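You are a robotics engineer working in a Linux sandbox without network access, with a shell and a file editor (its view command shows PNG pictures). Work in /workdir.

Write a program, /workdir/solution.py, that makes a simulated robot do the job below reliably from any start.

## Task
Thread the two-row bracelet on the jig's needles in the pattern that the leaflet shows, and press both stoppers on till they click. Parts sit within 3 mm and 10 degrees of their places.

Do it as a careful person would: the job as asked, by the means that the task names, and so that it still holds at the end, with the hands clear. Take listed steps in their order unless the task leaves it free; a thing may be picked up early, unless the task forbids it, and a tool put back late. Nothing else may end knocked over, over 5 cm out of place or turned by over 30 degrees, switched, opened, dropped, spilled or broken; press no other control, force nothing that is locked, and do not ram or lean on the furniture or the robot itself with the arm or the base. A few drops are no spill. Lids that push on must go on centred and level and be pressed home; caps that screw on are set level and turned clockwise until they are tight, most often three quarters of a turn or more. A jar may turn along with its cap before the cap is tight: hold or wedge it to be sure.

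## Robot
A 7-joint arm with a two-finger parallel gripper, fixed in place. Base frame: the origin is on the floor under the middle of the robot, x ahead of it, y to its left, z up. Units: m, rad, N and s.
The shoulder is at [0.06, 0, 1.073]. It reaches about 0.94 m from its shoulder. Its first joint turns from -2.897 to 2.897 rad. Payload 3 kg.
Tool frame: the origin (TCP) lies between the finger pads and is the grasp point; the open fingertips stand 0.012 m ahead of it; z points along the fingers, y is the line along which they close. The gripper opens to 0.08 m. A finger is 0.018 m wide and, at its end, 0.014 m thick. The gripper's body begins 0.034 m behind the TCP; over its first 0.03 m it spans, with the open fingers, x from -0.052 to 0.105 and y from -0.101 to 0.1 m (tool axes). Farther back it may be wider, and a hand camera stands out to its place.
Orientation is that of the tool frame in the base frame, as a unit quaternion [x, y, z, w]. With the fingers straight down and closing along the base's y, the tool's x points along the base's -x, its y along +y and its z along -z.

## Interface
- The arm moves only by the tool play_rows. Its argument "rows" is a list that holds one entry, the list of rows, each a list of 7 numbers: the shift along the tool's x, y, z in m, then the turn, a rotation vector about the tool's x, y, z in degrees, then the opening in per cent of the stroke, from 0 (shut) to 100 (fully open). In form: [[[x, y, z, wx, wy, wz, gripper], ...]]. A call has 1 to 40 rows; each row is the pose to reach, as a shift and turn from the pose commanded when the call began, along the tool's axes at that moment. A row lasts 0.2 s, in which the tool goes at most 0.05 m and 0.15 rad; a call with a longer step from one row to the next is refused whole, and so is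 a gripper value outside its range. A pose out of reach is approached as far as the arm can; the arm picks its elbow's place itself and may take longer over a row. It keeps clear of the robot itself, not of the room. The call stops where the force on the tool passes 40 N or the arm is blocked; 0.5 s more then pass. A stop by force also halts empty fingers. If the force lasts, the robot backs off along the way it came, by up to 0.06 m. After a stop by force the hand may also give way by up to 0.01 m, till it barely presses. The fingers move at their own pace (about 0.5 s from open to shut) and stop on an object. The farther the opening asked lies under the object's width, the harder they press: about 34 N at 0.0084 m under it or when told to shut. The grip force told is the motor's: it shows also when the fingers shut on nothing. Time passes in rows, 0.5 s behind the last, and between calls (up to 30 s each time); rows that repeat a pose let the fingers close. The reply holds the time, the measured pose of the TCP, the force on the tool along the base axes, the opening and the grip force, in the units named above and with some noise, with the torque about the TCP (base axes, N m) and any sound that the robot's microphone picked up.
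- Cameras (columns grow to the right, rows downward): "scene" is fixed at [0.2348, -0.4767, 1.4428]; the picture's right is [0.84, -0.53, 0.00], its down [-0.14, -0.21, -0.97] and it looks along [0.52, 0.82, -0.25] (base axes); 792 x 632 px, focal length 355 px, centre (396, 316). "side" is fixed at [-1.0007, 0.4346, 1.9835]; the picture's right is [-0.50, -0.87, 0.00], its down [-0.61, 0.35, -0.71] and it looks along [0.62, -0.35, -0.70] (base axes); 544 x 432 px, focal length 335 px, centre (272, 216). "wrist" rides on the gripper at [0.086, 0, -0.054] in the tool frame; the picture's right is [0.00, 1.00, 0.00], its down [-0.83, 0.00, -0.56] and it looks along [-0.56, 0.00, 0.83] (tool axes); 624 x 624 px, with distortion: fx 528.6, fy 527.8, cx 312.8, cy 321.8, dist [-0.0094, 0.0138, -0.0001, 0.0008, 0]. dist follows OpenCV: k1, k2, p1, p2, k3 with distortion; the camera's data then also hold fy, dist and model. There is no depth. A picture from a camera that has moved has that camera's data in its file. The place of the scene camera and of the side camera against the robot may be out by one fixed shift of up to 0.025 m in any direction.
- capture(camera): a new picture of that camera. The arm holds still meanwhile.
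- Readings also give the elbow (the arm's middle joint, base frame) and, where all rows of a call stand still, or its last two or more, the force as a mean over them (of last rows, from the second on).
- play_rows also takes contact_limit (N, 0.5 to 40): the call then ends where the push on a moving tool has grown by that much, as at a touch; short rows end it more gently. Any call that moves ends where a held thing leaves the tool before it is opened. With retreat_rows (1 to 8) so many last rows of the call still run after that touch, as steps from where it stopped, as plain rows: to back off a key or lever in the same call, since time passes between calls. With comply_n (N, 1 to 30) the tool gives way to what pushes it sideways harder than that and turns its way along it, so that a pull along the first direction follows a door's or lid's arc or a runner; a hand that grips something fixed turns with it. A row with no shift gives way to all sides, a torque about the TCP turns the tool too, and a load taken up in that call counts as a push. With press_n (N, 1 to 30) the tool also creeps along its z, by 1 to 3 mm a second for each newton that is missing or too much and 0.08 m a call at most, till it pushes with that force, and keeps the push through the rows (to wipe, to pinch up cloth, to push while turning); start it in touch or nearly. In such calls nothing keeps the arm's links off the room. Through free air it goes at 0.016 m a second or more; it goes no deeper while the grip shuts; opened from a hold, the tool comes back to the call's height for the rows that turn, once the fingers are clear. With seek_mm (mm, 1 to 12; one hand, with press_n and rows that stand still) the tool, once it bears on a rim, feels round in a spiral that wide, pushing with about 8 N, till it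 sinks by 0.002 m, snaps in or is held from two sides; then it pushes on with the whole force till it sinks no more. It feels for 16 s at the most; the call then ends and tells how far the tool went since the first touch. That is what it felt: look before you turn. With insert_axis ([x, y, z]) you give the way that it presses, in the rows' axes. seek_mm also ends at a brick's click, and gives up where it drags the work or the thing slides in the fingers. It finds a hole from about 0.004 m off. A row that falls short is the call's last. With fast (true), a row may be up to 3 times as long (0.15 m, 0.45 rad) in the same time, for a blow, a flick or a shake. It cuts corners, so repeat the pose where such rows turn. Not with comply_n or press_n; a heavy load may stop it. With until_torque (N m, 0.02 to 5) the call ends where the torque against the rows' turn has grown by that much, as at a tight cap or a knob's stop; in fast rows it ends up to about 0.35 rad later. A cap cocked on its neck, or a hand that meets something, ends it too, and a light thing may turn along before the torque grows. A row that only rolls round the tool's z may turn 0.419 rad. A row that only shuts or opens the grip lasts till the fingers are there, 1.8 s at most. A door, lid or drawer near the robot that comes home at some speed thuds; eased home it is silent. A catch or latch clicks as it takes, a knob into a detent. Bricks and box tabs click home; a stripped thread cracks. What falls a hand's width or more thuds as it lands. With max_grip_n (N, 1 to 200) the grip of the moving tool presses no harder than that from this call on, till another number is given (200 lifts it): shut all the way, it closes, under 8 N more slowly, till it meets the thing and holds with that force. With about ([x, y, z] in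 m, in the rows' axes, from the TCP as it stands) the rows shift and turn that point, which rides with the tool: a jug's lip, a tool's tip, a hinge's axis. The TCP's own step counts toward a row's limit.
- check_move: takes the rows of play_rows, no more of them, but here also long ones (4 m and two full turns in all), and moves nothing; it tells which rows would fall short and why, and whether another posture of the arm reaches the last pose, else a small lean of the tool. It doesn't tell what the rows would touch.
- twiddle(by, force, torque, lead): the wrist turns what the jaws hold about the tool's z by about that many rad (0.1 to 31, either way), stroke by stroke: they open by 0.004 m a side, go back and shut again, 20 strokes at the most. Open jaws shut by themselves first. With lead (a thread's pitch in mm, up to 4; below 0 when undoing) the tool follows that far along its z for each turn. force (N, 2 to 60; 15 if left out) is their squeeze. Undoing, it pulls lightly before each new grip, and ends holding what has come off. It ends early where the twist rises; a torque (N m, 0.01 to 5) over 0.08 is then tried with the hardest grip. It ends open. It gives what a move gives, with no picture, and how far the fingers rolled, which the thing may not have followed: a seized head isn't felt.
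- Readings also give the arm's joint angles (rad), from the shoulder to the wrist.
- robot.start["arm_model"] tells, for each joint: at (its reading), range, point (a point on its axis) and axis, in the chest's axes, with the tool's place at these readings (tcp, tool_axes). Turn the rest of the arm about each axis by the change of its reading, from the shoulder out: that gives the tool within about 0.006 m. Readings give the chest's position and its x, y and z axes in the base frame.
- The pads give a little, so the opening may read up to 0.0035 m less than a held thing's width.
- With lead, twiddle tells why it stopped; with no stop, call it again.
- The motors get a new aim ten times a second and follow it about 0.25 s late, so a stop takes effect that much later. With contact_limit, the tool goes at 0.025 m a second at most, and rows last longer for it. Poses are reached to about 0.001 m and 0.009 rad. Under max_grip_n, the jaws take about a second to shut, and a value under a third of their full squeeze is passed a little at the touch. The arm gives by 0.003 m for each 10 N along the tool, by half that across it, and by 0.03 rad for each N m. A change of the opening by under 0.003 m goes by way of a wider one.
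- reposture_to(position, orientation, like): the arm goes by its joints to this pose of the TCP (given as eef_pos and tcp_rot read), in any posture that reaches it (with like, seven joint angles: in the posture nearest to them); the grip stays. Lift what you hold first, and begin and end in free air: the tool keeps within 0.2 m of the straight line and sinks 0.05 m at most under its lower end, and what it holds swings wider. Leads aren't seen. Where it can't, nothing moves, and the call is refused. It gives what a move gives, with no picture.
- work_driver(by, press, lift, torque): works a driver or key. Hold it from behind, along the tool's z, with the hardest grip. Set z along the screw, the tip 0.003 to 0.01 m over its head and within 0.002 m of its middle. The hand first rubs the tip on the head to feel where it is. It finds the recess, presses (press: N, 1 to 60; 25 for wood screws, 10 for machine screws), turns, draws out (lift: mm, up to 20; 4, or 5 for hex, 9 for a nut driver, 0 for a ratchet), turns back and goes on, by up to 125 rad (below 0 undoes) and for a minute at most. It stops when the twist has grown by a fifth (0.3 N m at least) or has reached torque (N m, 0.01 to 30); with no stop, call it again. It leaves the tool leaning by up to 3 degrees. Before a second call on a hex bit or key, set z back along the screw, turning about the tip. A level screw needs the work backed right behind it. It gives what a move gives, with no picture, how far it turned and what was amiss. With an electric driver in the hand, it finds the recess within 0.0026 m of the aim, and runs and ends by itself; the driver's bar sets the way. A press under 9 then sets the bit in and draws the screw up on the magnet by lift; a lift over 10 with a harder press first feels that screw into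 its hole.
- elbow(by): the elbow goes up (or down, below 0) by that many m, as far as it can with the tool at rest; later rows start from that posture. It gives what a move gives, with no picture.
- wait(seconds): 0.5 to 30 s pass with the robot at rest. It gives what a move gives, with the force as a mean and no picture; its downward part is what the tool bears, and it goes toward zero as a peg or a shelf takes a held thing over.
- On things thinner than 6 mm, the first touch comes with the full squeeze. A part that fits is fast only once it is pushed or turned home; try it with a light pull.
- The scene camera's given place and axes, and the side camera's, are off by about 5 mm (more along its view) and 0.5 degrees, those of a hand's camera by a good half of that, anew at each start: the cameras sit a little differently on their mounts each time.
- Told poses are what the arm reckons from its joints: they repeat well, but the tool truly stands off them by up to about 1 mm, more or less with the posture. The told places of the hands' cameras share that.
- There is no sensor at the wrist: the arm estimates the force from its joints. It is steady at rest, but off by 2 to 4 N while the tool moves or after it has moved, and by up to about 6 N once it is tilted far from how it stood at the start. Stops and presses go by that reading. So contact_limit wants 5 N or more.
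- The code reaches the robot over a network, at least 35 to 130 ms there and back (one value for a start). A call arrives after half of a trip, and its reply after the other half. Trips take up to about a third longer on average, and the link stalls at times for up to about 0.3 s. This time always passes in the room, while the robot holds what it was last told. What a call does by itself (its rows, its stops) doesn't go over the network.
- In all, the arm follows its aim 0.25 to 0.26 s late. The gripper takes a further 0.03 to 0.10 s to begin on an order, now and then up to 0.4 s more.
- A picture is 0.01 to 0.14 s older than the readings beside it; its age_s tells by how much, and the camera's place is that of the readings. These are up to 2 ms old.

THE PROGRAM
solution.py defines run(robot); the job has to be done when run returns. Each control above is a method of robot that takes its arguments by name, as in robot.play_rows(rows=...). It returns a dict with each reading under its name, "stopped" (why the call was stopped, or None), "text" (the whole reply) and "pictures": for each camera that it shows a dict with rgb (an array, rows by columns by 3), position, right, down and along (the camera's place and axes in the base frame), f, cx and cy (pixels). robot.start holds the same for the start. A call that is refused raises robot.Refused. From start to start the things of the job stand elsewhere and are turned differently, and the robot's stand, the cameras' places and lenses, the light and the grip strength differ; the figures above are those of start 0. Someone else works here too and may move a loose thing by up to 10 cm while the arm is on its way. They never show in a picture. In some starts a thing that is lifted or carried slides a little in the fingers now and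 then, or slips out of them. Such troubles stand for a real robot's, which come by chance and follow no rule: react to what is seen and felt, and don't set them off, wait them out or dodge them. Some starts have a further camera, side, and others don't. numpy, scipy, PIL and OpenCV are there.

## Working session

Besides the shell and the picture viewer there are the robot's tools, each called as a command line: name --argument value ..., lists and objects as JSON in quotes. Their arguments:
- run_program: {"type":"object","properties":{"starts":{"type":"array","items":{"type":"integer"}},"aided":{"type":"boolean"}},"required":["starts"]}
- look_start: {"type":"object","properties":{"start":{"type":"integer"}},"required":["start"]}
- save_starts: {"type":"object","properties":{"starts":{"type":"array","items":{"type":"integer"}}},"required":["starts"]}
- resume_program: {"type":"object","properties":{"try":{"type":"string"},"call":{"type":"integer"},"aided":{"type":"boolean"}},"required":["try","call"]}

Start 0 reads:
clock: 0.0
eef_pos: [0.4797, 0.0774, 1.1609]
tcp_rot: [0.0, 1.0, 0.0, 0.0]
ft_force: [0.0, 0.0, 0.0]
wrist_torque: [0.0, 0.0, 0.0]
opening: 0.0801
grasp_force: 0.0
joint angles: [0.154, -0.419, 0.024, 2.271, 0.01, 1.288, 0.173]
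elbow: [0.007, -0.006, 1.3952]
chest position: [0.0, -0.0001, 1.0731]
chest axes: [[1.0, 0.0, 0.0], [0.0, 1.0, 0.0], [0.0, 0.0, 1.0]]
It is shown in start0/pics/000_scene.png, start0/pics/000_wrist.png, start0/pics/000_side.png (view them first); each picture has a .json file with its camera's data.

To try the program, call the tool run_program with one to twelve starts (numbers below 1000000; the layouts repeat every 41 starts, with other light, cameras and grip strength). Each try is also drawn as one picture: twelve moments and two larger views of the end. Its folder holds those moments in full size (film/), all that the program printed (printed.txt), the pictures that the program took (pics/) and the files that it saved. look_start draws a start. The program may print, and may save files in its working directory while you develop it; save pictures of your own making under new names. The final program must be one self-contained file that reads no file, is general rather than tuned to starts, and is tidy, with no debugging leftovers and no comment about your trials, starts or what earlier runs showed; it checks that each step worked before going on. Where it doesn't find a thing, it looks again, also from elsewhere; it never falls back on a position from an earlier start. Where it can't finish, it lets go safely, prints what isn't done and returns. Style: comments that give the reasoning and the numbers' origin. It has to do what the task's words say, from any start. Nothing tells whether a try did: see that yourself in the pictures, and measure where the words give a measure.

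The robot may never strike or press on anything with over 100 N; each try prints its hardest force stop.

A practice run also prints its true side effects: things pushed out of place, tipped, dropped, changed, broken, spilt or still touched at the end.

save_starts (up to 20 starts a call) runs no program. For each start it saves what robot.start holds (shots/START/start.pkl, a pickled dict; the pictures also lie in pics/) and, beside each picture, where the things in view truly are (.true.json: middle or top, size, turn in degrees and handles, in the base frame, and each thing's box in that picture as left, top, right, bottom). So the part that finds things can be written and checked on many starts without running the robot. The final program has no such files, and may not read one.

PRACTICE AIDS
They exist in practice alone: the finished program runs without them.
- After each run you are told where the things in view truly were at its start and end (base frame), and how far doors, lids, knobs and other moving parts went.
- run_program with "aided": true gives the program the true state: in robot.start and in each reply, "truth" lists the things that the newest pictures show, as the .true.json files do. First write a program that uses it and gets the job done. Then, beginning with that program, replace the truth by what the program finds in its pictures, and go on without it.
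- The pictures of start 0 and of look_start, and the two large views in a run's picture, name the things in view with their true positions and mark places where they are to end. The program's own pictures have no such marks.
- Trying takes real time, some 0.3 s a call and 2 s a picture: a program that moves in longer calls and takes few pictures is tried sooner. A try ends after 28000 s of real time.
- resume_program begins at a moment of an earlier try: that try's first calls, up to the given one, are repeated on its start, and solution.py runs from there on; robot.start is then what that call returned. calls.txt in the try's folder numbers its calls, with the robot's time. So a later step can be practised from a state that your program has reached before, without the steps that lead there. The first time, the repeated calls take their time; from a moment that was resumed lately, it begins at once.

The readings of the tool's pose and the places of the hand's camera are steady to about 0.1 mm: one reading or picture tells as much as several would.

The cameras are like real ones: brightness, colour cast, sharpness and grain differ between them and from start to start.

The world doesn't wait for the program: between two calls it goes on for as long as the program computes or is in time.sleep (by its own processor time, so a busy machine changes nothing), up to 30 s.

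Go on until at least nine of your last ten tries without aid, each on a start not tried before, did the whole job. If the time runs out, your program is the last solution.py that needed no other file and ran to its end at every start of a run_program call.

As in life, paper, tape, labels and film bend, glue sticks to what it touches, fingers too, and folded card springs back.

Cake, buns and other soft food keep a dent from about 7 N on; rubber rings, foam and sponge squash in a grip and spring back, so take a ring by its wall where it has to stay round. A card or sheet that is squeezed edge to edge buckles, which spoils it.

```bash
cd /workdir; ls -laR . | head -50; cat start0/pics/*.json; nproc; free -g
```

```text
.:
total 16
drwxr-xr-x  4 agent agent 4096 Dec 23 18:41 .
drwxr-xr-x 22 root  root  4096 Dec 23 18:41 ..
drwxr-xr-x  2 agent agent 4096 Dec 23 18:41 pics
drwxr-xr-x  3 agent agent 4096 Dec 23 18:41 start0

./pics:
total 8
drwxr-xr-x 2 agent agent 4096 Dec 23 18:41 .
drwxr-xr-x 4 agent agent 4096 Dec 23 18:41 ..

./start0:
total 12
drwxr-xr-x 3 agent agent 4096 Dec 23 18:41 .
drwxr-xr-x 4 agent agent 4096 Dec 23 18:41 ..
drwxr-xr-x 2 agent agent 4096 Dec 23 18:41 pics

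./start0/pics:
total 1456
drwxr-xr-x 2 agent agent   4096 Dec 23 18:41 .
drwxr-xr-x 3 agent agent   4096 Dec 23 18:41 ..
-rw-r--r-- 1 agent agent    198 Jan  1  1970 000_scene.json
-rw-r--r-- 1 agent agent 604633 Jan  1  1970 000_scene.png
-rw-r--r-- 1 agent agent    200 Jan  1  1970 000_side.json
-rw-r--r-- 1 agent agent 332751 Jan  1  1970 000_side.png
-rw-r--r-- 1 agent agent    275 Jan  1  1970 000_wrist.json
-rw-r--r-- 1 agent agent 525562 Jan  1  1970 000_wrist.png
{"position": [0.2348, -0.4767, 1.4428], "right": [0.8449, -0.5349, 0.0], "down": [-0.135, -0.2132, -0.9676], "along": [0.5176, 0.8176, -0.2523], "f": 355.1, "cx": 396.0, "cy": 316.0, "age_s": 0.079}{"position": [-1.0007, 0.4346, 1.9835], "right": [-0.4954, -0.8687, 0.0], "down": [-0.6113, 0.3486, -0.7104], "along": [0.6171, -0.3519, -0.7038], "f": 334.6, "cx": 272.0, "cy": 216.0, "age_s": 0.099}{"position": [0.3933, 0.0773, 1.2156], "right": [-0.0005, 1.0, -0.0005], "down": [0.8267, 0.0008, 0.5626], "along": [0.5626, -0.0002, -0.8267], "f": 528.6, "cx": 312.8, "cy": 321.8, "fy": 527.8, "dist": [-0.0094, 0.0138, -0.0001, 0.0008, 0], "model": "radial", "age_s": 0.03}2
               total        used        free      shared  buff/cache   available
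Mem:               3           0           3           0           0           3
Swap:              0           0           0
```

View /workdir/start0/pics/000_scene.png

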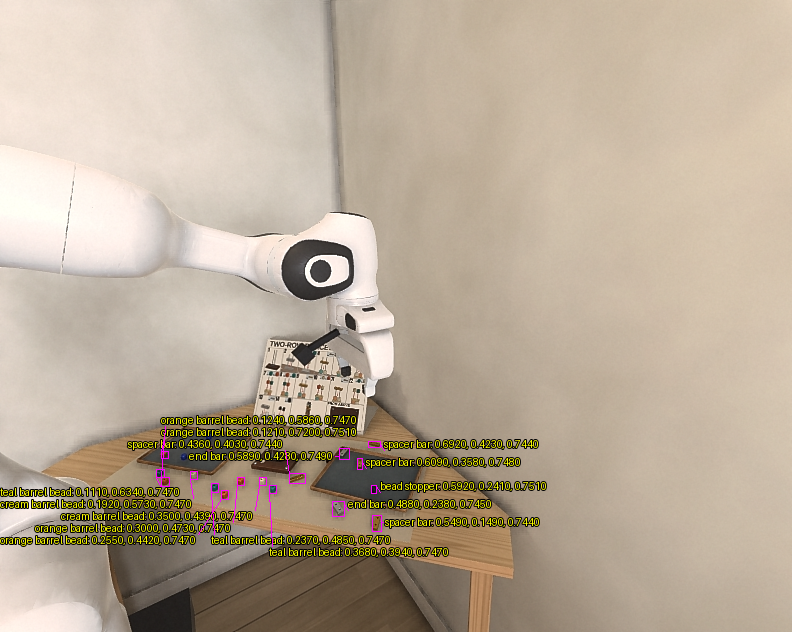

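View /workdir/start0/pics/000_wrist.png

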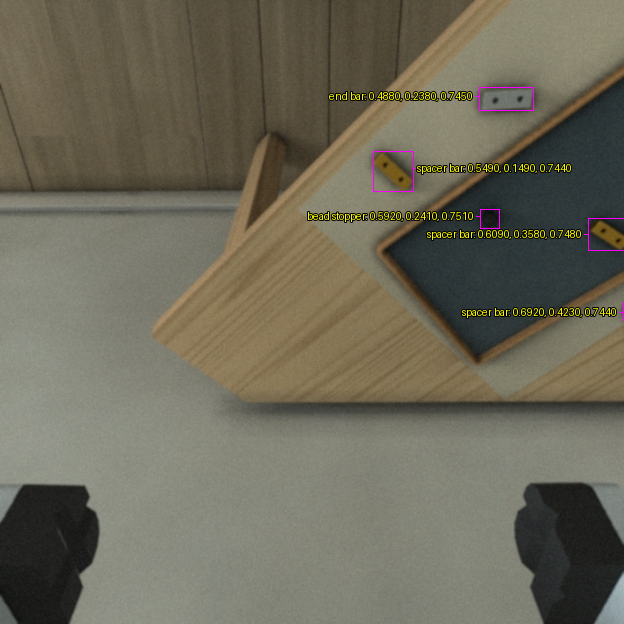

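View /workdir/start0/pics/000_side.png

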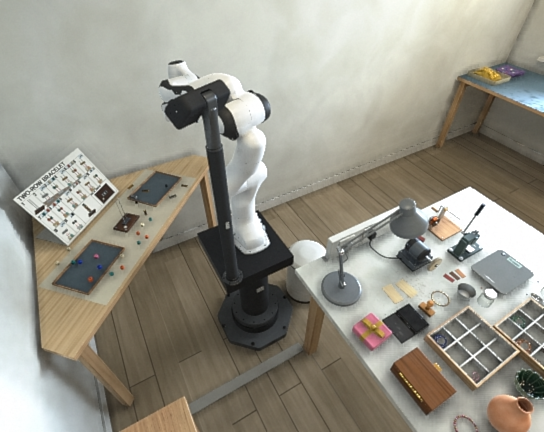

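save_starts --starts '[0,1,2,3,4,5,6,7,8,9,10,11,12,13,14,15,16,17,18,19]'

```text
shots/0: start.pkl, pics/000_scene.true.json, pics/000_wrist.true.json, pics/000_side.true.json
shots/1: start.pkl, pics/000_scene.true.json, pics/000_wrist.true.json, pics/000_side.true.json
shots/2: start.pkl, pics/000_scene.true.json, pics/000_wrist.true.json, pics/000_side.true.json
shots/3: start.pkl, pics/000_scene.true.json, pics/000_wrist.true.json, pics/000_side.true.json
shots/4: start.pkl, pics/000_scene.true.json, pics/000_wrist.true.json, pics/000_side.true.json
shots/5: start.pkl, pics/000_scene.true.json, pics/000_wrist.true.json, pics/000_side.true.json
shots/6: start.pkl, pics/000_scene.true.json, pics/000_wrist.true.json, pics/000_side.true.json
shots/7: start.pkl, pics/000_scene.true.json, pics/000_wrist.true.json, pics/000_side.true.json
shots/8: start.pkl, pics/000_scene.true.json, pics/000_wrist.true.json, pics/000_side.true.json
shots/9: start.pkl, pics/000_scene.true.json, pics/000_wrist.true.json, pics/000_side.true.json
shots/10: start.pkl, pics/000_scene.true.json, pics/000_wrist.true.json, pics/000_side.true.json
shots/11: start.pkl, pics/000_scene.true.json, pics/000_wrist.true.json, pics/000_side.true.json
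shots/12: start.pkl, pics/000_scene.true.json, pics/000_wrist.true.json, pics/000_side.true.json
shots/13: start.pkl, pics/000_scene.true.json, pics/000_wrist.true.json, pics/000_side.true.json
shots/14: start.pkl, pics/000_scene.true.json, pics/000_wrist.true.json, pics/000_side.true.json
shots/15: start.pkl, pics/000_scene.true.json, pics/000_wrist.true.json, pics/000_side.true.json
shots/16: start.pkl, pics/000_scene.true.json, pics/000_wrist.true.json, pics/000_side.true.json
shots/17: start.pkl, pics/000_scene.true.json, pics/000_wrist.true.json, pics/000_side.true.json
shots/18: start.pkl, pics/000_scene.true.json, pics/000_wrist.true.json, pics/000_side.true.json
shots/19: start.pkl, pics/000_scene.true.json, pics/000_wrist.true.json, pics/000_side.true.json
```

look_start --start 1

```text
clock: 0.0
eef_pos: [0.3503, 0.1607, 1.1599]
tcp_rot: [0.0, 1.0, 0.0, -0.001]
ft_force: [0.0, 0.0, 0.0]
wrist_torque: [0.0, 0.0, 0.0]
opening: 0.0799
grasp_force: 0.1
joint angles: [0.408, -0.731, 0.075, 2.503, 0.051, 1.37, 0.454]
elbow: [-0.0801, -0.054, 1.363]
chest position: [-0.0, 0.0, 1.0732]
chest axes: [[1.0, 0.0, 0.0], [0.0, 1.0, 0.0], [0.0, 0.0, 1.0]]
pictures: runs/002_start1/pics/000_scene.png, runs/002_start1/pics/000_wrist.png, runs/002_start1/pics/000_side.png
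```

```bash
cd /workdir; ls -R shots/0 runs; cat shots/0/pics/000_scene.true.json; echo; cat shots/0/pics/000_side.true.json; python3 -c "
import pickle
d=pickle.load(open('shots/0/start.pkl','rb'))
for k,v in d.items():
    if k!='pictures': print(k,':',v)
print({k:{a:(b.shape if a=='rgb' else b) for a,b in v.items()} for k,v in d['pictures'].items()})
"; python3 -c "import cv2,scipy,numpy,sys;print(cv2.__version__,scipy.__version__,numpy.__version__,sys.version)"; pip list 2>/dev/null
```

```text
runs:
002_start1

runs/002_start1:
pics

runs/002_start1/pics:
000_scene.json
000_scene.png
000_side.json
000_side.png
000_wrist.json
000_wrist.png

shots/0:
pics
start.pkl

shots/0/pics:
000_scene.json
000_scene.png
000_scene.true.json
000_side.json
000_side.png
000_side.true.json
000_wrist.json
000_wrist.png
000_wrist.true.json
{"time_s": 0.0, "things": [{"name": "end bar", "centre": [0.589, 0.428, 0.749], "size": [0.039, 0.014, 0.01], "yaw": 36.0, "tilt": 0, "foot_top_z": [0.744, 0.754], "box": [339, 448, 349, 459]}, {"name": "teal barrel bead", "centre": [0.111, 0.634, 0.747], "size": [0.018, 0.018, 0.015], "yaw": -12.0, "tilt": 0, "foot_top_z": [0.74, 0.755], "box": [156, 469, 164, 477]}, {"name": "cream barrel bead", "centre": [0.192, 0.573, 0.747], "size": [0.018, 0.018, 0.015], "yaw": -25.0, "tilt": 0, "foot_top_z": [0.74, 0.755], "box": [190, 471, 197, 479]}, {"name": "spacer bar", "centre": [0.436, 0.403, 0.744], "size": [0.039, 0.012, 0.008], "yaw": -2.0, "tilt": 0, "foot_top_z": [0.74, 0.748], "box": [289, 473, 305, 483]}, {"name": "cream barrel bead", "centre": [0.35, 0.439, 0.747], "size": [0.018, 0.018, 0.015], "yaw": 113.0, "tilt": 0, "foot_top_z": [0.74, 0.755], "box": [259, 477, 266, 485]}, {"name": "orange barrel bead", "centre": [0.3, 0.473, 0.747], "size":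 [0.018, 0.018, 0.015], "yaw": 50.0, "tilt": 0, "foot_top_z": [0.74, 0.755], "box": [237, 477, 244, 485]}, {"name": "spacer bar", "centre": [0.692, 0.423, 0.744], "size": [0.039, 0.012, 0.008], "yaw": 126.0, "tilt": 0, "foot_top_z": [0.74, 0.748], "box": [368, 441, 380, 447]}, {"name": "orange barrel bead", "centre": [0.121, 0.72, 0.751], "size": [0.018, 0.018, 0.015], "yaw": 61.0, "tilt": 0, "foot_top_z": [0.744, 0.759], "box": [161, 451, 168, 458]}, {"name": "teal barrel bead", "centre": [0.237, 0.485, 0.747], "size": [0.018, 0.018, 0.015], "yaw": 159.0, "tilt": 0, "foot_top_z": [0.74, 0.755], "box": [211, 483, 218, 492]}, {"name": "orange barrel bead", "centre": [0.255, 0.442, 0.747], "size": [0.018, 0.018, 0.015], "yaw": -72.0, "tilt": 0, "foot_top_z": [0.74, 0.755], "box": [221, 490, 228, 499]}, {"name": "spacer bar", "centre": [0.609, 0.358, 0.748], "size": [0.039, 0.012, 0.008], "yaw": 60.0, "tilt": 0, "foot_top_z": [0.744, 0.752], "box": [357, 458, 362, 469]}, {"name": "orange barrel bead", "centre": [0.124, 0.586, 0.747], "size": [0.018, 0.018, 0.015], "yaw": 59.0, "tilt": 0, "foot_top_z": [0.74, 0.755], "box": [161, 477, 169, 486]}, {"name": "spacer bar", "centre": [0.549, 0.149, 0.744], "size": [0.039, 0.012, 0.008], "yaw": -131.0, "tilt": 0, "foot_top_z": [0.74, 0.748], "box": [372, 515, 381, 531]}, {"name": "teal barrel bead", "centre": [0.368, 0.394, 0.747], "size": [0.018, 0.018, 0.015], "yaw": 83.0, "tilt": 0, "foot_top_z": [0.74, 0.755], "box": [269, 485, 276, 493]}, {"name": "end bar", "centre": [0.488, 0.238, 0.745], "size": [0.039, 0.014, 0.01], "yaw": -87.0, "tilt": 0, "foot_top_z": [0.74, 0.75], "box": [332, 501, 344, 516]}, {"name": "bead stopper", "centre": [0.592, 0.241, 0.751], "size": [0.014, 0.014, 0.014], "yaw": -68.0, "tilt": 0, "foot_top_z":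 [0.744, 0.758], "box": [371, 485, 376, 493]}]}
{"time_s": 0.0, "things": [{"name": "end bar", "centre": [0.589, 0.428, 0.749], "size": [0.039, 0.014, 0.01], "yaw": 36.0, "tilt": 0, "foot_top_z": [0.744, 0.754]}, {"name": "teal barrel bead", "centre": [0.111, 0.634, 0.747], "size": [0.018, 0.018, 0.015], "yaw": -12.0, "tilt": 0, "foot_top_z": [0.74, 0.755]}, {"name": "cream barrel bead", "centre": [0.192, 0.573, 0.747], "size": [0.018, 0.018, 0.015], "yaw": -25.0, "tilt": 0, "foot_top_z": [0.74, 0.755]}, {"name": "spacer bar", "centre": [0.436, 0.403, 0.744], "size": [0.039, 0.012, 0.008], "yaw": -2.0, "tilt": 0, "foot_top_z": [0.74, 0.748]}, {"name": "cream barrel bead", "centre": [0.35, 0.439, 0.747], "size": [0.018, 0.018, 0.015], "yaw": 113.0, "tilt": 0, "foot_top_z": [0.74, 0.755]}, {"name": "orange barrel bead", "centre": [0.3, 0.473, 0.747], "size": [0.018, 0.018, 0.015], "yaw": 50.0, "tilt": 0, "foot_top_z": [0.74, 0.755]}, {"name": "spacer bar", "centre": [0.692, 0.423, 0.744], "size": [0.039, 0.012, 0.008], "yaw": 126.0, "tilt": 0, "foot_top_z": [0.74, 0.748]}, {"name": "orange barrel bead", "centre": [0.121, 0.72, 0.751], "size": [0.018, 0.018, 0.015], "yaw": 61.0, "tilt": 0, "foot_top_z": [0.744, 0.759]}, {"name": "teal barrel bead", "centre": [0.237, 0.485, 0.747], "size": [0.018, 0.018, 0.015], "yaw": 159.0, "tilt": 0, "foot_top_z": [0.74, 0.755]}, {"name": "orange barrel bead", "centre": [0.255, 0.442, 0.747], "size": [0.018, 0.018, 0.015], "yaw": -72.0, "tilt": 0, "foot_top_z": [0.74, 0.755]}, {"name": "spacer bar", "centre": [0.609, 0.358, 0.748], "size": [0.039, 0.012, 0.008], "yaw": 60.0, "tilt": 0, "foot_top_z": [0.744, 0.752]}, {"name": "orange barrel bead", "centre": [0.124, 0.586, 0.747], "size": [0.018, 0.018, 0.015], "yaw": 59.0, "tilt": 0, "foot_top_z":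 [0.74, 0.755]}, {"name": "spacer bar", "centre": [0.549, 0.149, 0.744], "size": [0.039, 0.012, 0.008], "yaw": -131.0, "tilt": 0, "foot_top_z": [0.74, 0.748]}, {"name": "teal barrel bead", "centre": [0.368, 0.394, 0.747], "size": [0.018, 0.018, 0.015], "yaw": 83.0, "tilt": 0, "foot_top_z": [0.74, 0.755]}, {"name": "end bar", "centre": [0.488, 0.238, 0.745], "size": [0.039, 0.014, 0.01], "yaw": -87.0, "tilt": 0, "foot_top_z": [0.74, 0.75]}, {"name": "bead stopper", "centre": [0.592, 0.241, 0.751], "size": [0.014, 0.014, 0.014], "yaw": -68.0, "tilt": 0, "foot_top_z": [0.744, 0.758]}]}stopped : None
text : clock: 0.0
eef_pos: [0.4797, 0.0774, 1.1609]
tcp_rot: [0.0, 1.0, 0.0, 0.0]
ft_force: [0.0, 0.0, 0.0]
wrist_torque: [0.0, 0.0, 0.0]
opening: 0.0801
grasp_force: 0.0
joint angles: [0.154, -0.419, 0.024, 2.271, 0.01, 1.288, 0.173]
elbow: [0.007, -0.006, 1.3952]
chest position: [0.0, -0.0001, 1.0731]
chest axes: [[1.0, 0.0, 0.0], [0.0, 1.0, 0.0], [0.0, 0.0, 1.0]]
clock : 0.0
eef_pos : [0.4797, 0.0774, 1.1609]
tcp_rot : [0.0, 1.0, 0.0, 0.0]
ft_force : [0.0, 0.0, 0.0]
wrist_torque : [0.0, 0.0, 0.0]
opening : 0.0801
grasp_force : 0.0
joint angles : [0.154, -0.419, 0.024, 2.271, 0.01, 1.288, 0.173]
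elbow : [0.007, -0.006, 1.3952]
chest position : [0.0, -0.0001, 1.0731]
chest axes : [[1.0, 0.0, 0.0], [0.0, 1.0, 0.0], [0.0, 0.0, 1.0]]
arm_model : {'at': [0.15376, -0.41836, 0.02426, 2.27067, 0.01012, 1.28893, 0.17296], 'range': [[-2.86234, 2.86234], [-1.72788, 1.72788], [-2.86234, 2.86234], [0.10472, 3.03687], [-2.86234, 2.86234], [-0.57596, 3.12414], [-3.64774, 2.07694]], 'point': [[0.06, 0.0, 0.0], [0.06, 0.0, 0.0], [-0.0668, -0.0197, 0.2888], [0.0073, -0.0061, 0.3223], [0.3931, 0.0622, 0.2947], [0.3931, 0.0622, 0.2947], [0.4798, 0.0773, 0.1878]], 'axis': [[0.0, 0.0, 1.0], [-0.1531, 0.9882, 0.0], [-0.4014, -0.0622, 0.9138], [-0.175, 0.9845, -0.0099], [0.9462, 0.1654, -0.278], [-0.1722, 0.9851, -0.0002], [0.0002, -0.0001, -1.0]], 'slides': [False, False, False, False, False, False, False], 'tcp': [0.4799, 0.0773, 0.0878], 'tool_axes': [[-1.0, -0.0001, -0.0002], [-0.0001, 1.0, -0.0001], [0.0002, -0.0001, -1.0]]}
{'scene': {'position': array([ 0.2348, -0.4767,  1.4428]), 'right': array([ 0.8449, -0.5349,  0.    ]), 'down': array([-0.135 , -0.2132, -0.9676]), 'along': array([ 0.5176,  0.8176, -0.2523]), 'f': 355.1, 'cx': 396.0, 'cy': 316.0, 'age_s': 0.079, 'rgb': (632, 792, 3)}, 'wrist': {'position': array([0.3933, 0.0773, 1.2156]), 'right': array([-5.e-04,  1.e+00, -5.e-04]), 'down': array([8.267e-01, 8.000e-04, 5.626e-01]), 'along': array([ 5.626e-01, -2.000e-04, -8.267e-01]), 'f': 528.6, 'cx': 312.8, 'cy': 321.8, 'fy': 527.8, 'dist': array([-0.0094,  0.0138, -0.0001,  0.0008,  0.    ]), 'model': 'radial', 'age_s': 0.03, 'rgb': (624, 624, 3)}, 'side': {'position': array([-1.0007,  0.4346,  1.9835]), 'right': array([-0.4954, -0.8687,  0.    ]), 'down': array([-0.6113,  0.3486, -0.7104]), 'along': array([ 0.6171, -0.3519, -0.7038]), 'f': 334.6, 'cx': 272.0, 'cy': 216.0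, 'age_s': 0.099, 'rgb': (432, 544, 3)}}
4.12.0 1.16.1 2.3.5 3.13.15 (main, Aug  5 2026, 12:25:43) [GCC 15.3.0]
```

View /workdir/runs/002_start1/pics/000_scene.png

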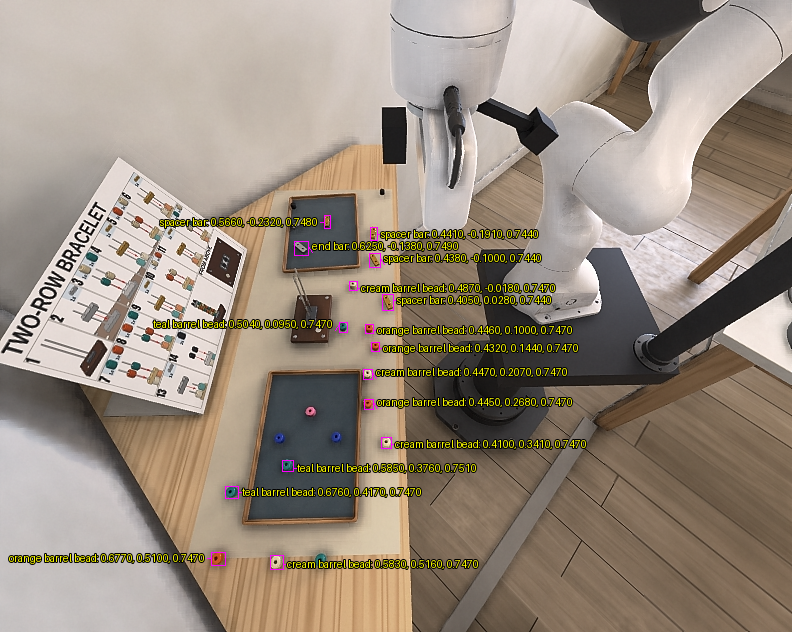

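```bash
cd /workdir; mkdir -p dev; cat > dev/sheet.py <<'E'
import pickle,sys,numpy as np,cv2
def sheet(ims,cols,w,name):
    ims=[cv2.resize(i,(w,int(w*i.shape[0]/i.shape[1])),interpolation=cv2.INTER_AREA if w<i.shape[1] else cv2.INTER_CUBIC) for i in ims]
    h=max(i.shape[0] for i in ims)
    rows=(len(ims)+cols-1)//cols
    S=np.zeros((rows*h,cols*w,3),np.uint8)
    for k,i in enumerate(ims):
        S[k//cols*h:k//cols*h+i.shape[0],k%cols*w:k%cols*w+w]=i
    cv2.imwrite(name,S[...,::-1])
if __name__=='__main__':
  for cam in ['scene','wrist']:
    ims=[]
    for s in range(20):
        d=pickle.load(open(f'shots/{s}/start.pkl','rb'))
        im=d['pictures'][cam]['rgb'].copy()
        cv2.putText(im,str(s),(10,40),0,1.3,(255,0,0),3)
        ims.append(im)
        if cam=='scene': print(s,d['eef_pos'],d['tcp_rot'],d['chest position'],list(d['pictures']),d['pictures']['scene']['position'],d['pictures']['scene']['f'],im.shape,d['pictures']['wrist']['f'],d['pictures']['wrist']['rgb'].shape)
    sheet(ims,5,400,f'dev/{cam}.png')
E
python3 dev/sheet.py
```

```text
0 [0.4797, 0.0774, 1.1609] [0.0, 1.0, 0.0, 0.0] [0.0, -0.0001, 1.0731] ['scene', 'wrist', 'side'] [ 0.2348 -0.4767  1.4428] 355.1 (632, 792, 3) 528.6 (624, 624, 3)
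1 [0.3503, 0.1607, 1.1599] [0.0, 1.0, 0.0, -0.001] [-0.0, 0.0, 1.0732] ['scene', 'wrist', 'side'] [0.3995 0.4853 1.4255] 346.5 (632, 792, 3) 528.6 (624, 624, 3)
2 [-0.0736, 0.5047, 1.1372] [0.0, 1.0, -0.001, 0.0] [0.0001, 0.0002, 1.0731] ['scene', 'wrist', 'side'] [ 0.3886 -0.6276  1.4364] 378.3 (632, 792, 3) 528.6 (624, 624, 3)
3 [0.4484, -0.1815, 1.1586] [0.0, 1.0, 0.0, 0.0] [-0.0001, 0.0, 1.073] ['scene', 'wrist', 'side'] [0.4056 0.6298 1.4306] 314.4 (632, 792, 3) 528.6 (624, 624, 3)
4 [0.3012, 0.415, 1.1109] [0.0, 1.0, 0.0, 0.0] [0.0001, -0.0, 1.0731] ['scene', 'wrist', 'side'] [0.3917 0.6416 1.424 ] 334.2 (632, 792, 3) 528.6 (624, 624, 3)
5 [0.4243, 0.0327, 1.1382] [0.0, 1.0, -0.001, 0.003] [0.0001, 0.0002, 1.0729] ['scene', 'wrist', 'side'] [0.2302 0.5026 1.2635] 265.4 (632, 792, 3) 528.6 (624, 624, 3)
6 [0.1933, 0.4491, 1.1243] [0.0, 1.0, 0.0, 0.0] [-0.0, -0.0001, 1.0729] ['scene', 'wrist', 'side'] [0.395  0.6395 1.4239] 358.3 (632, 792, 3) 528.6 (624, 624, 3)
7 [0.4531, -0.1189, 1.1536] [0.0, 1.0, 0.0, 0.002] [-0.0001, -0.0, 1.073] ['scene', 'wrist', 'side'] [0.2195 0.6247 1.4368] 374.5 (632, 792, 3) 528.6 (624, 624, 3)
8 [-0.1018, 0.4355, 1.1617] [0.0, 1.0, 0.0, 0.0] [0.0, 0.0001, 1.0729] ['scene', 'wrist', 'side'] [0.3853 0.4939 1.4263] 265.4 (632, 792, 3) 528.6 (624, 624, 3)
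9 [0.4665, -0.0885, 1.0865] [0.0, 1.0, 0.0, 0.0] [0.0001, -0.0, 1.073] ['scene', 'wrist', 'side'] [0.0627 0.4859 1.4286] 361.4 (632, 792, 3) 528.6 (624, 624, 3)
10 [0.3925, 0.3403, 1.1513] [-0.001, 1.0, -0.001, 0.0] [0.0, 0.0001, 1.073] ['scene', 'wrist', 'side'] [0.0656 0.487  1.4299] 316.9 (632, 792, 3) 528.6 (624, 624, 3)
11 [0.1411, 0.4195, 1.0904] [0.0, 1.0, 0.001, 0.0] [-0.0001, -0.0, 1.0731] ['scene', 'wrist', 'side'] [0.3947 0.6356 1.4259] 347.2 (632, 792, 3) 528.6 (624, 624, 3)
12 [0.4775, 0.0851, 1.1503] [0.0, 1.0, 0.0, 0.0] [-0.0001, -0.0, 1.0729] ['scene', 'wrist', 'side'] [ 0.0592 -0.6267  1.2762] 402.3 (632, 792, 3) 528.6 (624, 624, 3)
13 [0.3119, 0.4027, 1.0808] [-0.001, 1.0, 0.002, 0.001] [0.0001, 0.0001, 1.0729] ['scene', 'wrist', 'side'] [ 0.2148 -0.4784  1.432 ] 347.6 (632, 792, 3) 528.6 (624, 624, 3)
14 [0.4379, 0.2088, 1.0779] [0.0, 1.0, 0.001, 0.001] [-0.0002, 0.0001, 1.073] ['scene', 'wrist', 'side'] [0.072  0.487  1.2773] 313.1 (632, 792, 3) 528.6 (624, 624, 3)
15 [0.4002, 0.1808, 1.0861] [0.0, 1.0, 0.001, 0.001] [-0.0, -0.0002, 1.073] ['scene', 'wrist', 'side'] [ 0.069  -0.4857  1.2743] 389.4 (632, 792, 3) 528.6 (624, 624, 3)
16 [0.3302, 0.3555, 1.1108] [0.0, 1.0, 0.0, 0.0] [0.0001, 0.0003, 1.073] ['scene', 'wrist', 'side'] [ 0.4087 -0.4819  1.4297] 321.8 (632, 792, 3) 528.6 (624, 624, 3)
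17 [0.4337, 0.217, 1.0828] [0.001, 1.0, 0.0, 0.0] [-0.0001, -0.0001, 1.0729] ['scene', 'wrist', 'side'] [0.0622 0.4836 1.2702] 313.4 (632, 792, 3) 528.6 (624, 624, 3)
18 [0.007, 0.4717, 1.1188] [0.001, 1.0, 0.002, 0.001] [0.0001, -0.0, 1.0731] ['scene', 'wrist', 'side'] [ 0.4052 -0.4754  1.4365] 305.4 (632, 792, 3) 528.6 (624, 624, 3)
19 [0.3063, -0.4323, 1.0674] [0.0, 1.0, 0.0, 0.0] [-0.0, 0.0001, 1.073] ['scene', 'wrist', 'side'] [ 0.4035 -0.6441  1.4222] 309.2 (632, 792, 3) 528.6 (624, 624, 3)
```

View /workdir/dev/scene.png

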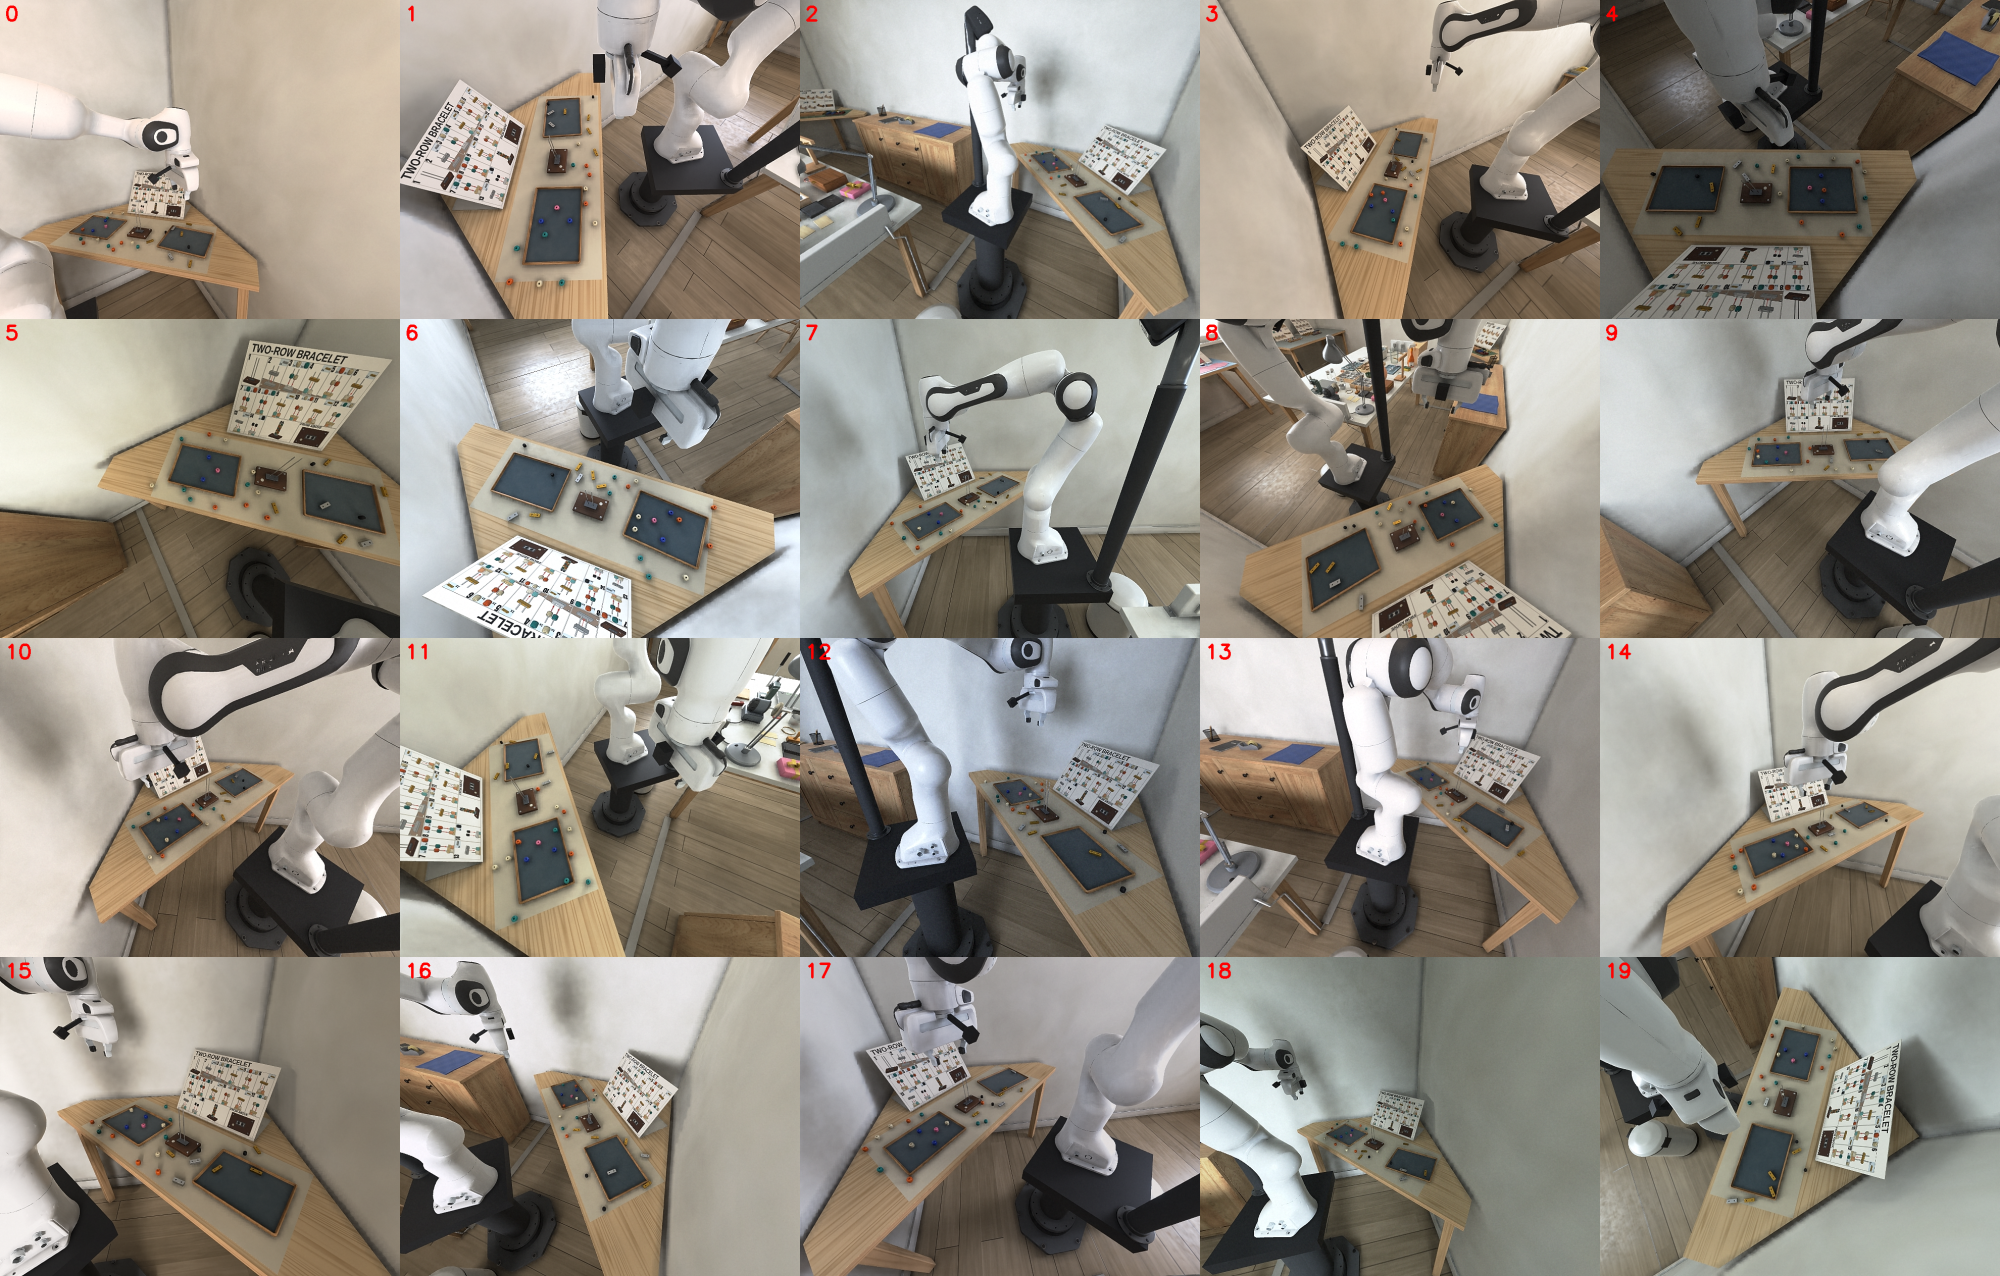

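View /workdir/dev/wrist.png

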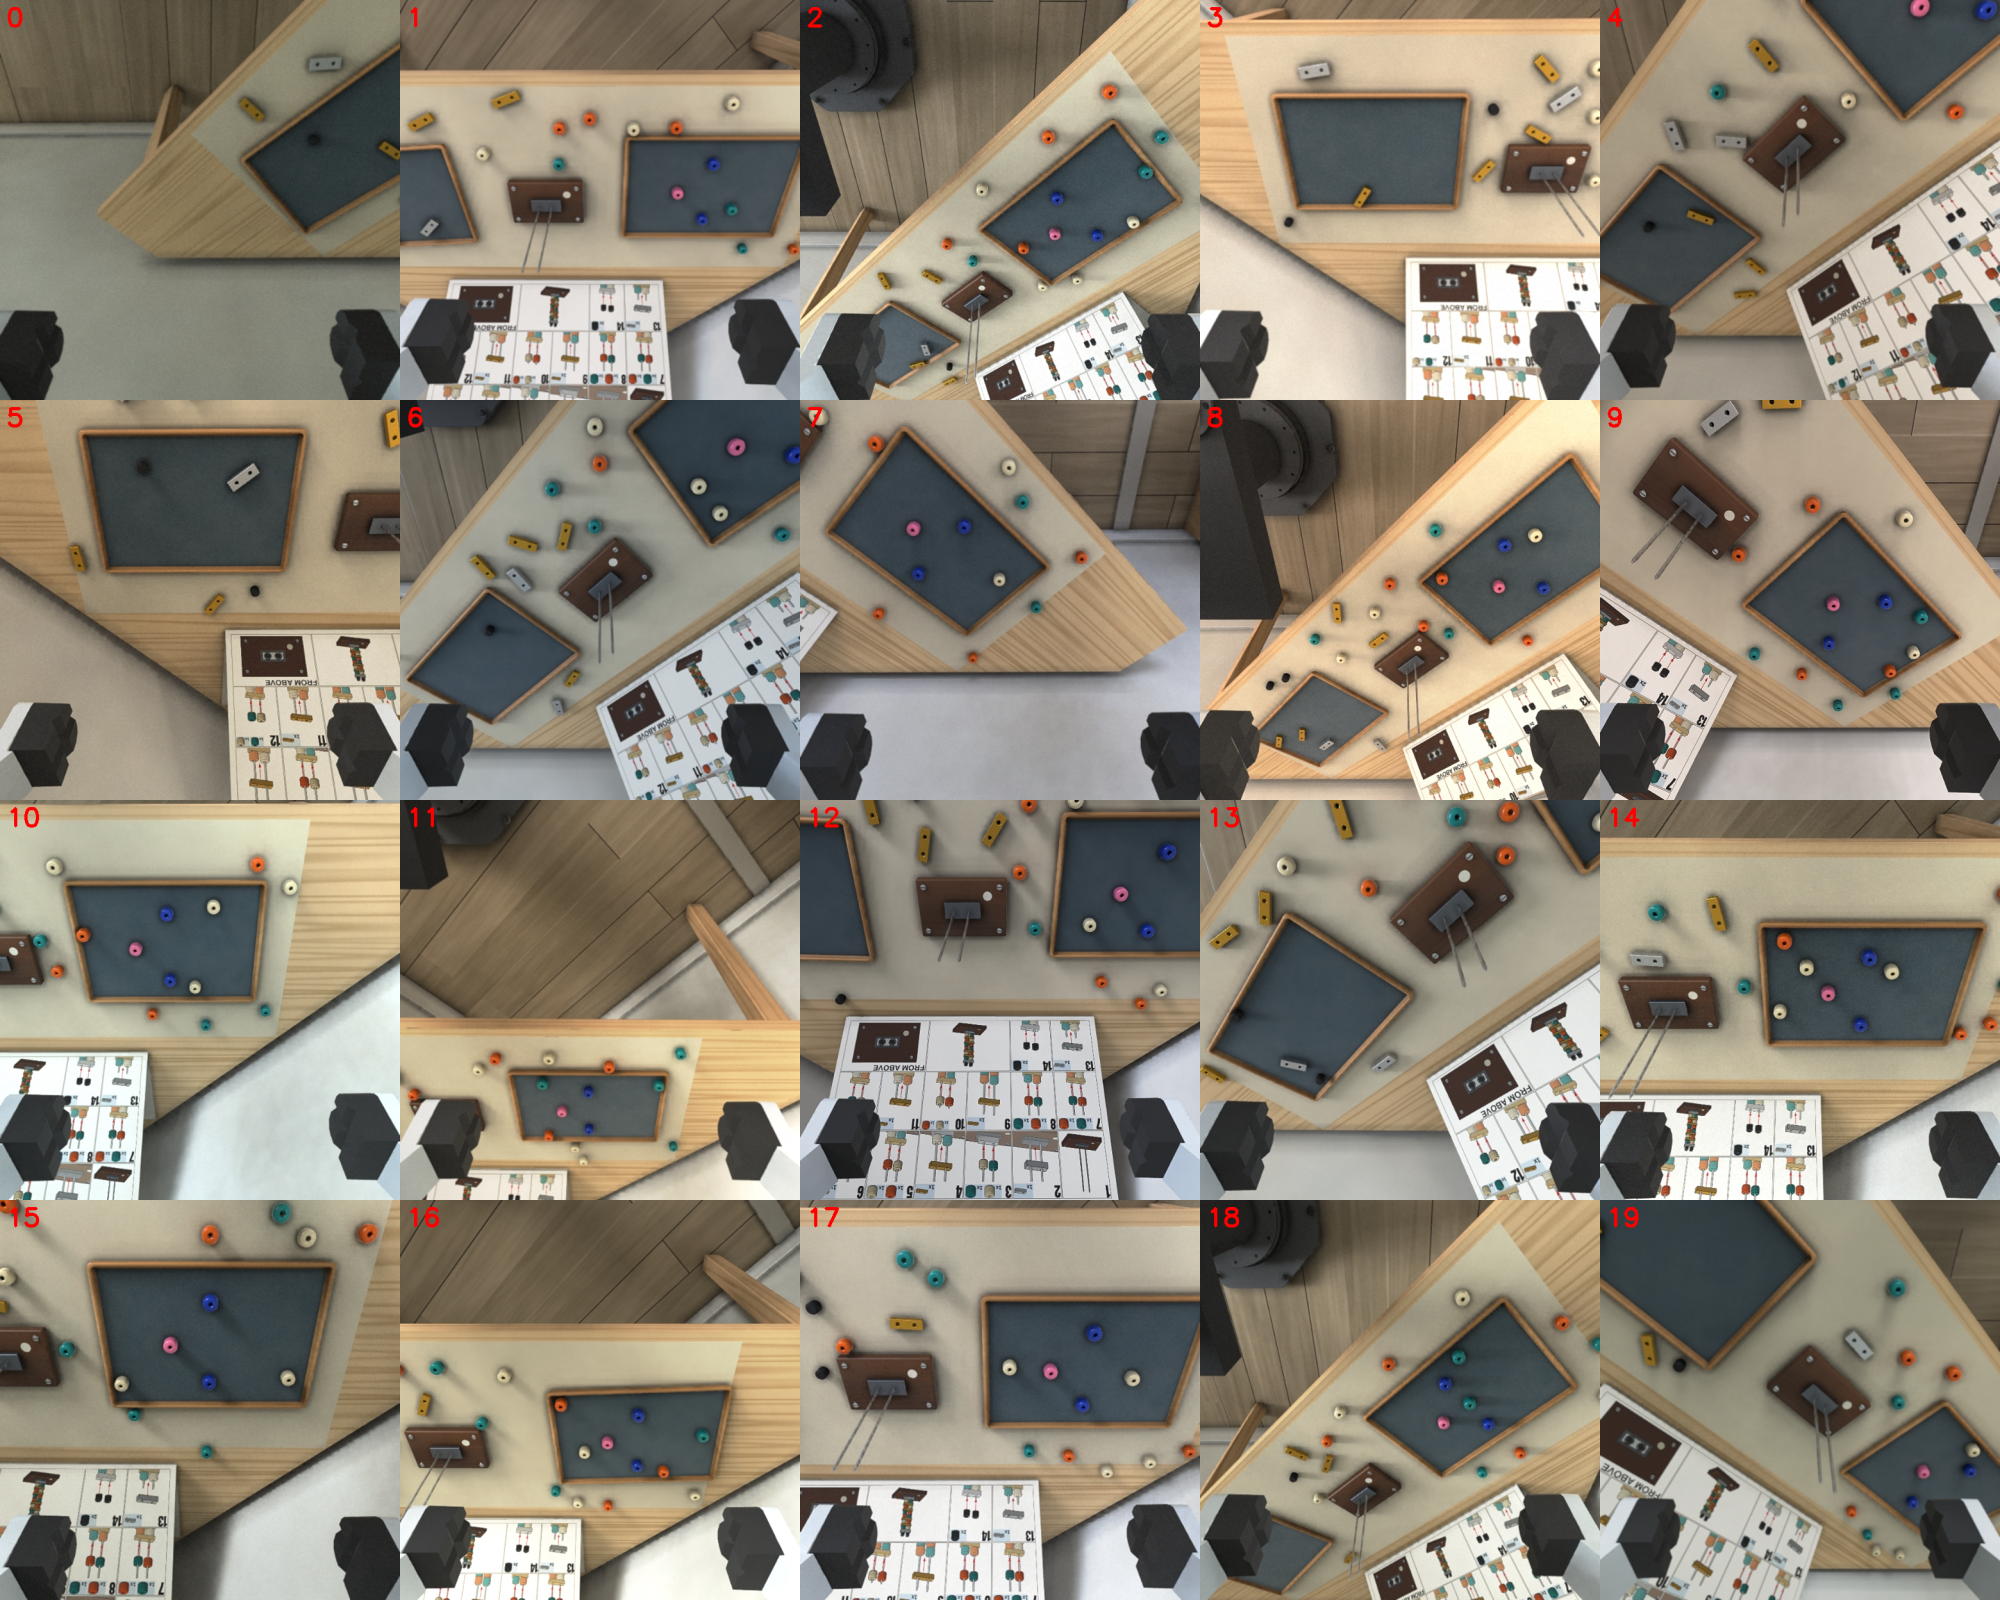

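save_starts --starts '[20,21,22,23,24,25,26,27]'

```text
shots/20: start.pkl, pics/000_scene.true.json, pics/000_wrist.true.json, pics/000_side.true.json
shots/21: start.pkl, pics/000_scene.true.json, pics/000_wrist.true.json, pics/000_side.true.json
shots/22: start.pkl, pics/000_scene.true.json, pics/000_wrist.true.json, pics/000_side.true.json
shots/23: start.pkl, pics/000_scene.true.json, pics/000_wrist.true.json, pics/000_side.true.json
shots/24: start.pkl, pics/000_scene.true.json, pics/000_wrist.true.json, pics/000_side.true.json
shots/25: start.pkl, pics/000_scene.true.json, pics/000_wrist.true.json, pics/000_side.true.json
shots/26: start.pkl, pics/000_scene.true.json, pics/000_wrist.true.json, pics/000_side.true.json
shots/27: start.pkl, pics/000_scene.true.json, pics/000_wrist.true.json, pics/000_side.true.json
```

```bash
cd /workdir; cat > dev/a.py <<'E'
import pickle,cv2,numpy as np,json
def L(s): return pickle.load(open(f'shots/{s}/start.pkl','rb'))
a=L(12)['pictures']['wrist']['rgb'][::-1,::-1][0:300,130:590]
b=L(5)['pictures']['scene']['rgb'][20:300,430:792]
a=cv2.resize(a,None,fx=3,fy=3,interpolation=cv2.INTER_CUBIC)
b=cv2.resize(b,None,fx=3.8,fy=3.8,interpolation=cv2.INTER_CUBIC)
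cv2.imwrite('dev/a.png',a[...,::-1]);cv2.imwrite('dev/b.png',b[...,::-1])
for s in range(28):
    T={}
    for c in ['scene','wrist','side']:
        for t in json.load(open(f'shots/{s}/pics/000_{c}.true.json'))['things']:
            T[tuple(t['centre'])]=t
    from collections import Counter
    print(s,dict(Counter(t['name'] for t in T.values())), set(t['tilt'] for t in T.values()), set(t['foot_top_z'][0] for t in T.values()))
E
python3 dev/a.py
```

```text
0 {'end bar': 2, 'teal barrel bead': 3, 'cream barrel bead': 2, 'spacer bar': 4, 'orange barrel bead': 4, 'bead stopper': 1} {0} {0.744, 0.74}
1 {'end bar': 1, 'teal barrel bead': 3, 'cream barrel bead': 4, 'spacer bar': 4, 'orange barrel bead': 4} {0} {0.744, 0.74}
2 {'end bar': 1, 'teal barrel bead': 3, 'cream barrel bead': 4, 'spacer bar': 4, 'orange barrel bead': 4} {0} {0.744, 0.74}
3 {'end bar': 1, 'teal barrel bead': 3, 'cream barrel bead': 4, 'spacer bar': 4, 'orange barrel bead': 4} {0} {0.74, 0.744}
4 {'end bar': 1, 'teal barrel bead': 3, 'cream barrel bead': 4, 'spacer bar': 4, 'orange barrel bead': 4} {0} {0.74, 0.744}
5 {'end bar': 1, 'teal barrel bead': 3, 'cream barrel bead': 4, 'spacer bar': 4, 'orange barrel bead': 4} {0} {0.74}
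6 {'end bar': 1, 'teal barrel bead': 3, 'cream barrel bead': 4, 'spacer bar': 4, 'orange barrel bead': 4} {0} {0.74, 0.744}
7 {'end bar': 2, 'teal barrel bead': 3, 'cream barrel bead': 4, 'spacer bar': 3, 'orange barrel bead': 4} {0} {0.744, 0.74}
8 {'end bar': 1, 'teal barrel bead': 3, 'cream barrel bead': 4, 'spacer bar': 4, 'orange barrel bead': 4} {0} {0.74, 0.744}
9 {'end bar': 1, 'teal barrel bead': 3, 'cream barrel bead': 4, 'spacer bar': 4, 'orange barrel bead': 4} {0} {0.744, 0.74}
10 {'end bar': 1, 'teal barrel bead': 3, 'cream barrel bead': 4, 'spacer bar': 4, 'orange barrel bead': 4} {0} {0.744, 0.74}
11 {'end bar': 1, 'teal barrel bead': 3, 'cream barrel bead': 4, 'spacer bar': 4, 'orange barrel bead': 4} {0} {0.74, 0.744}
12 {'end bar': 2, 'teal barrel bead': 3, 'spacer bar': 4, 'cream barrel bead': 3, 'orange barrel bead': 4} {0} {0.74, 0.744}
13 {'end bar': 2, 'spacer bar': 4, 'cream barrel bead': 2, 'orange barrel bead': 4, 'teal barrel bead': 1, 'bead stopper': 2, 'two-hole bar tray': 1} {0} {0.744, 0.74}
14 {'end bar': 1, 'teal barrel bead': 3, 'cream barrel bead': 4, 'spacer bar': 4, 'orange barrel bead': 4} {0} {0.744, 0.74}
15 {'end bar': 1, 'teal barrel bead': 3, 'cream barrel bead': 4, 'spacer bar': 4, 'orange barrel bead': 4} {0} {0.74, 0.744}
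16 {'end bar': 1, 'teal barrel bead': 3, 'cream barrel bead': 4, 'spacer bar': 4, 'orange barrel bead': 4} {0} {0.74, 0.744}
17 {'end bar': 1, 'teal barrel bead': 3, 'cream barrel bead': 4, 'spacer bar': 4, 'orange barrel bead': 4} {0} {0.744, 0.74}
18 {'end bar': 1, 'teal barrel bead': 3, 'cream barrel bead': 4, 'spacer bar': 4, 'orange barrel bead': 4} {0} {0.744, 0.74}
19 {'end bar': 1, 'teal barrel bead': 3, 'cream barrel bead': 4, 'spacer bar': 4, 'orange barrel bead': 4} {0} {0.74, 0.744}
20 {'end bar': 1, 'teal barrel bead': 3, 'cream barrel bead': 4, 'spacer bar': 4, 'orange barrel bead': 4} {0} {0.744, 0.74}
21 {'end bar': 2, 'cream barrel bead': 4, 'spacer bar': 4, 'orange barrel bead': 3, 'teal barrel bead': 2, 'bead stopper': 1} {0} {0.744, 0.74}
22 {'end bar': 1, 'teal barrel bead': 3, 'cream barrel bead': 4, 'spacer bar': 4, 'orange barrel bead': 4} {0} {0.74, 0.744}
23 {'end bar': 1, 'teal barrel bead': 3, 'cream barrel bead': 4, 'spacer bar': 4, 'orange barrel bead': 4} {0} {0.74, 0.744}
24 {'end bar': 1, 'teal barrel bead': 3, 'cream barrel bead': 4, 'spacer bar': 4, 'orange barrel bead': 4} {0} {0.74, 0.744}
25 {'end bar': 1, 'teal barrel bead': 3, 'cream barrel bead': 4, 'spacer bar': 4, 'orange barrel bead': 4} {0} {0.74, 0.744}
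26 {'end bar': 1, 'teal barrel bead': 3, 'cream barrel bead': 4, 'spacer bar': 4, 'orange barrel bead': 4} {0} {0.74, 0.744}
27 {'end bar': 1, 'teal barrel bead': 3, 'cream barrel bead': 4, 'spacer bar': 4, 'orange barrel bead': 4} {0} {0.74, 0.744}
```

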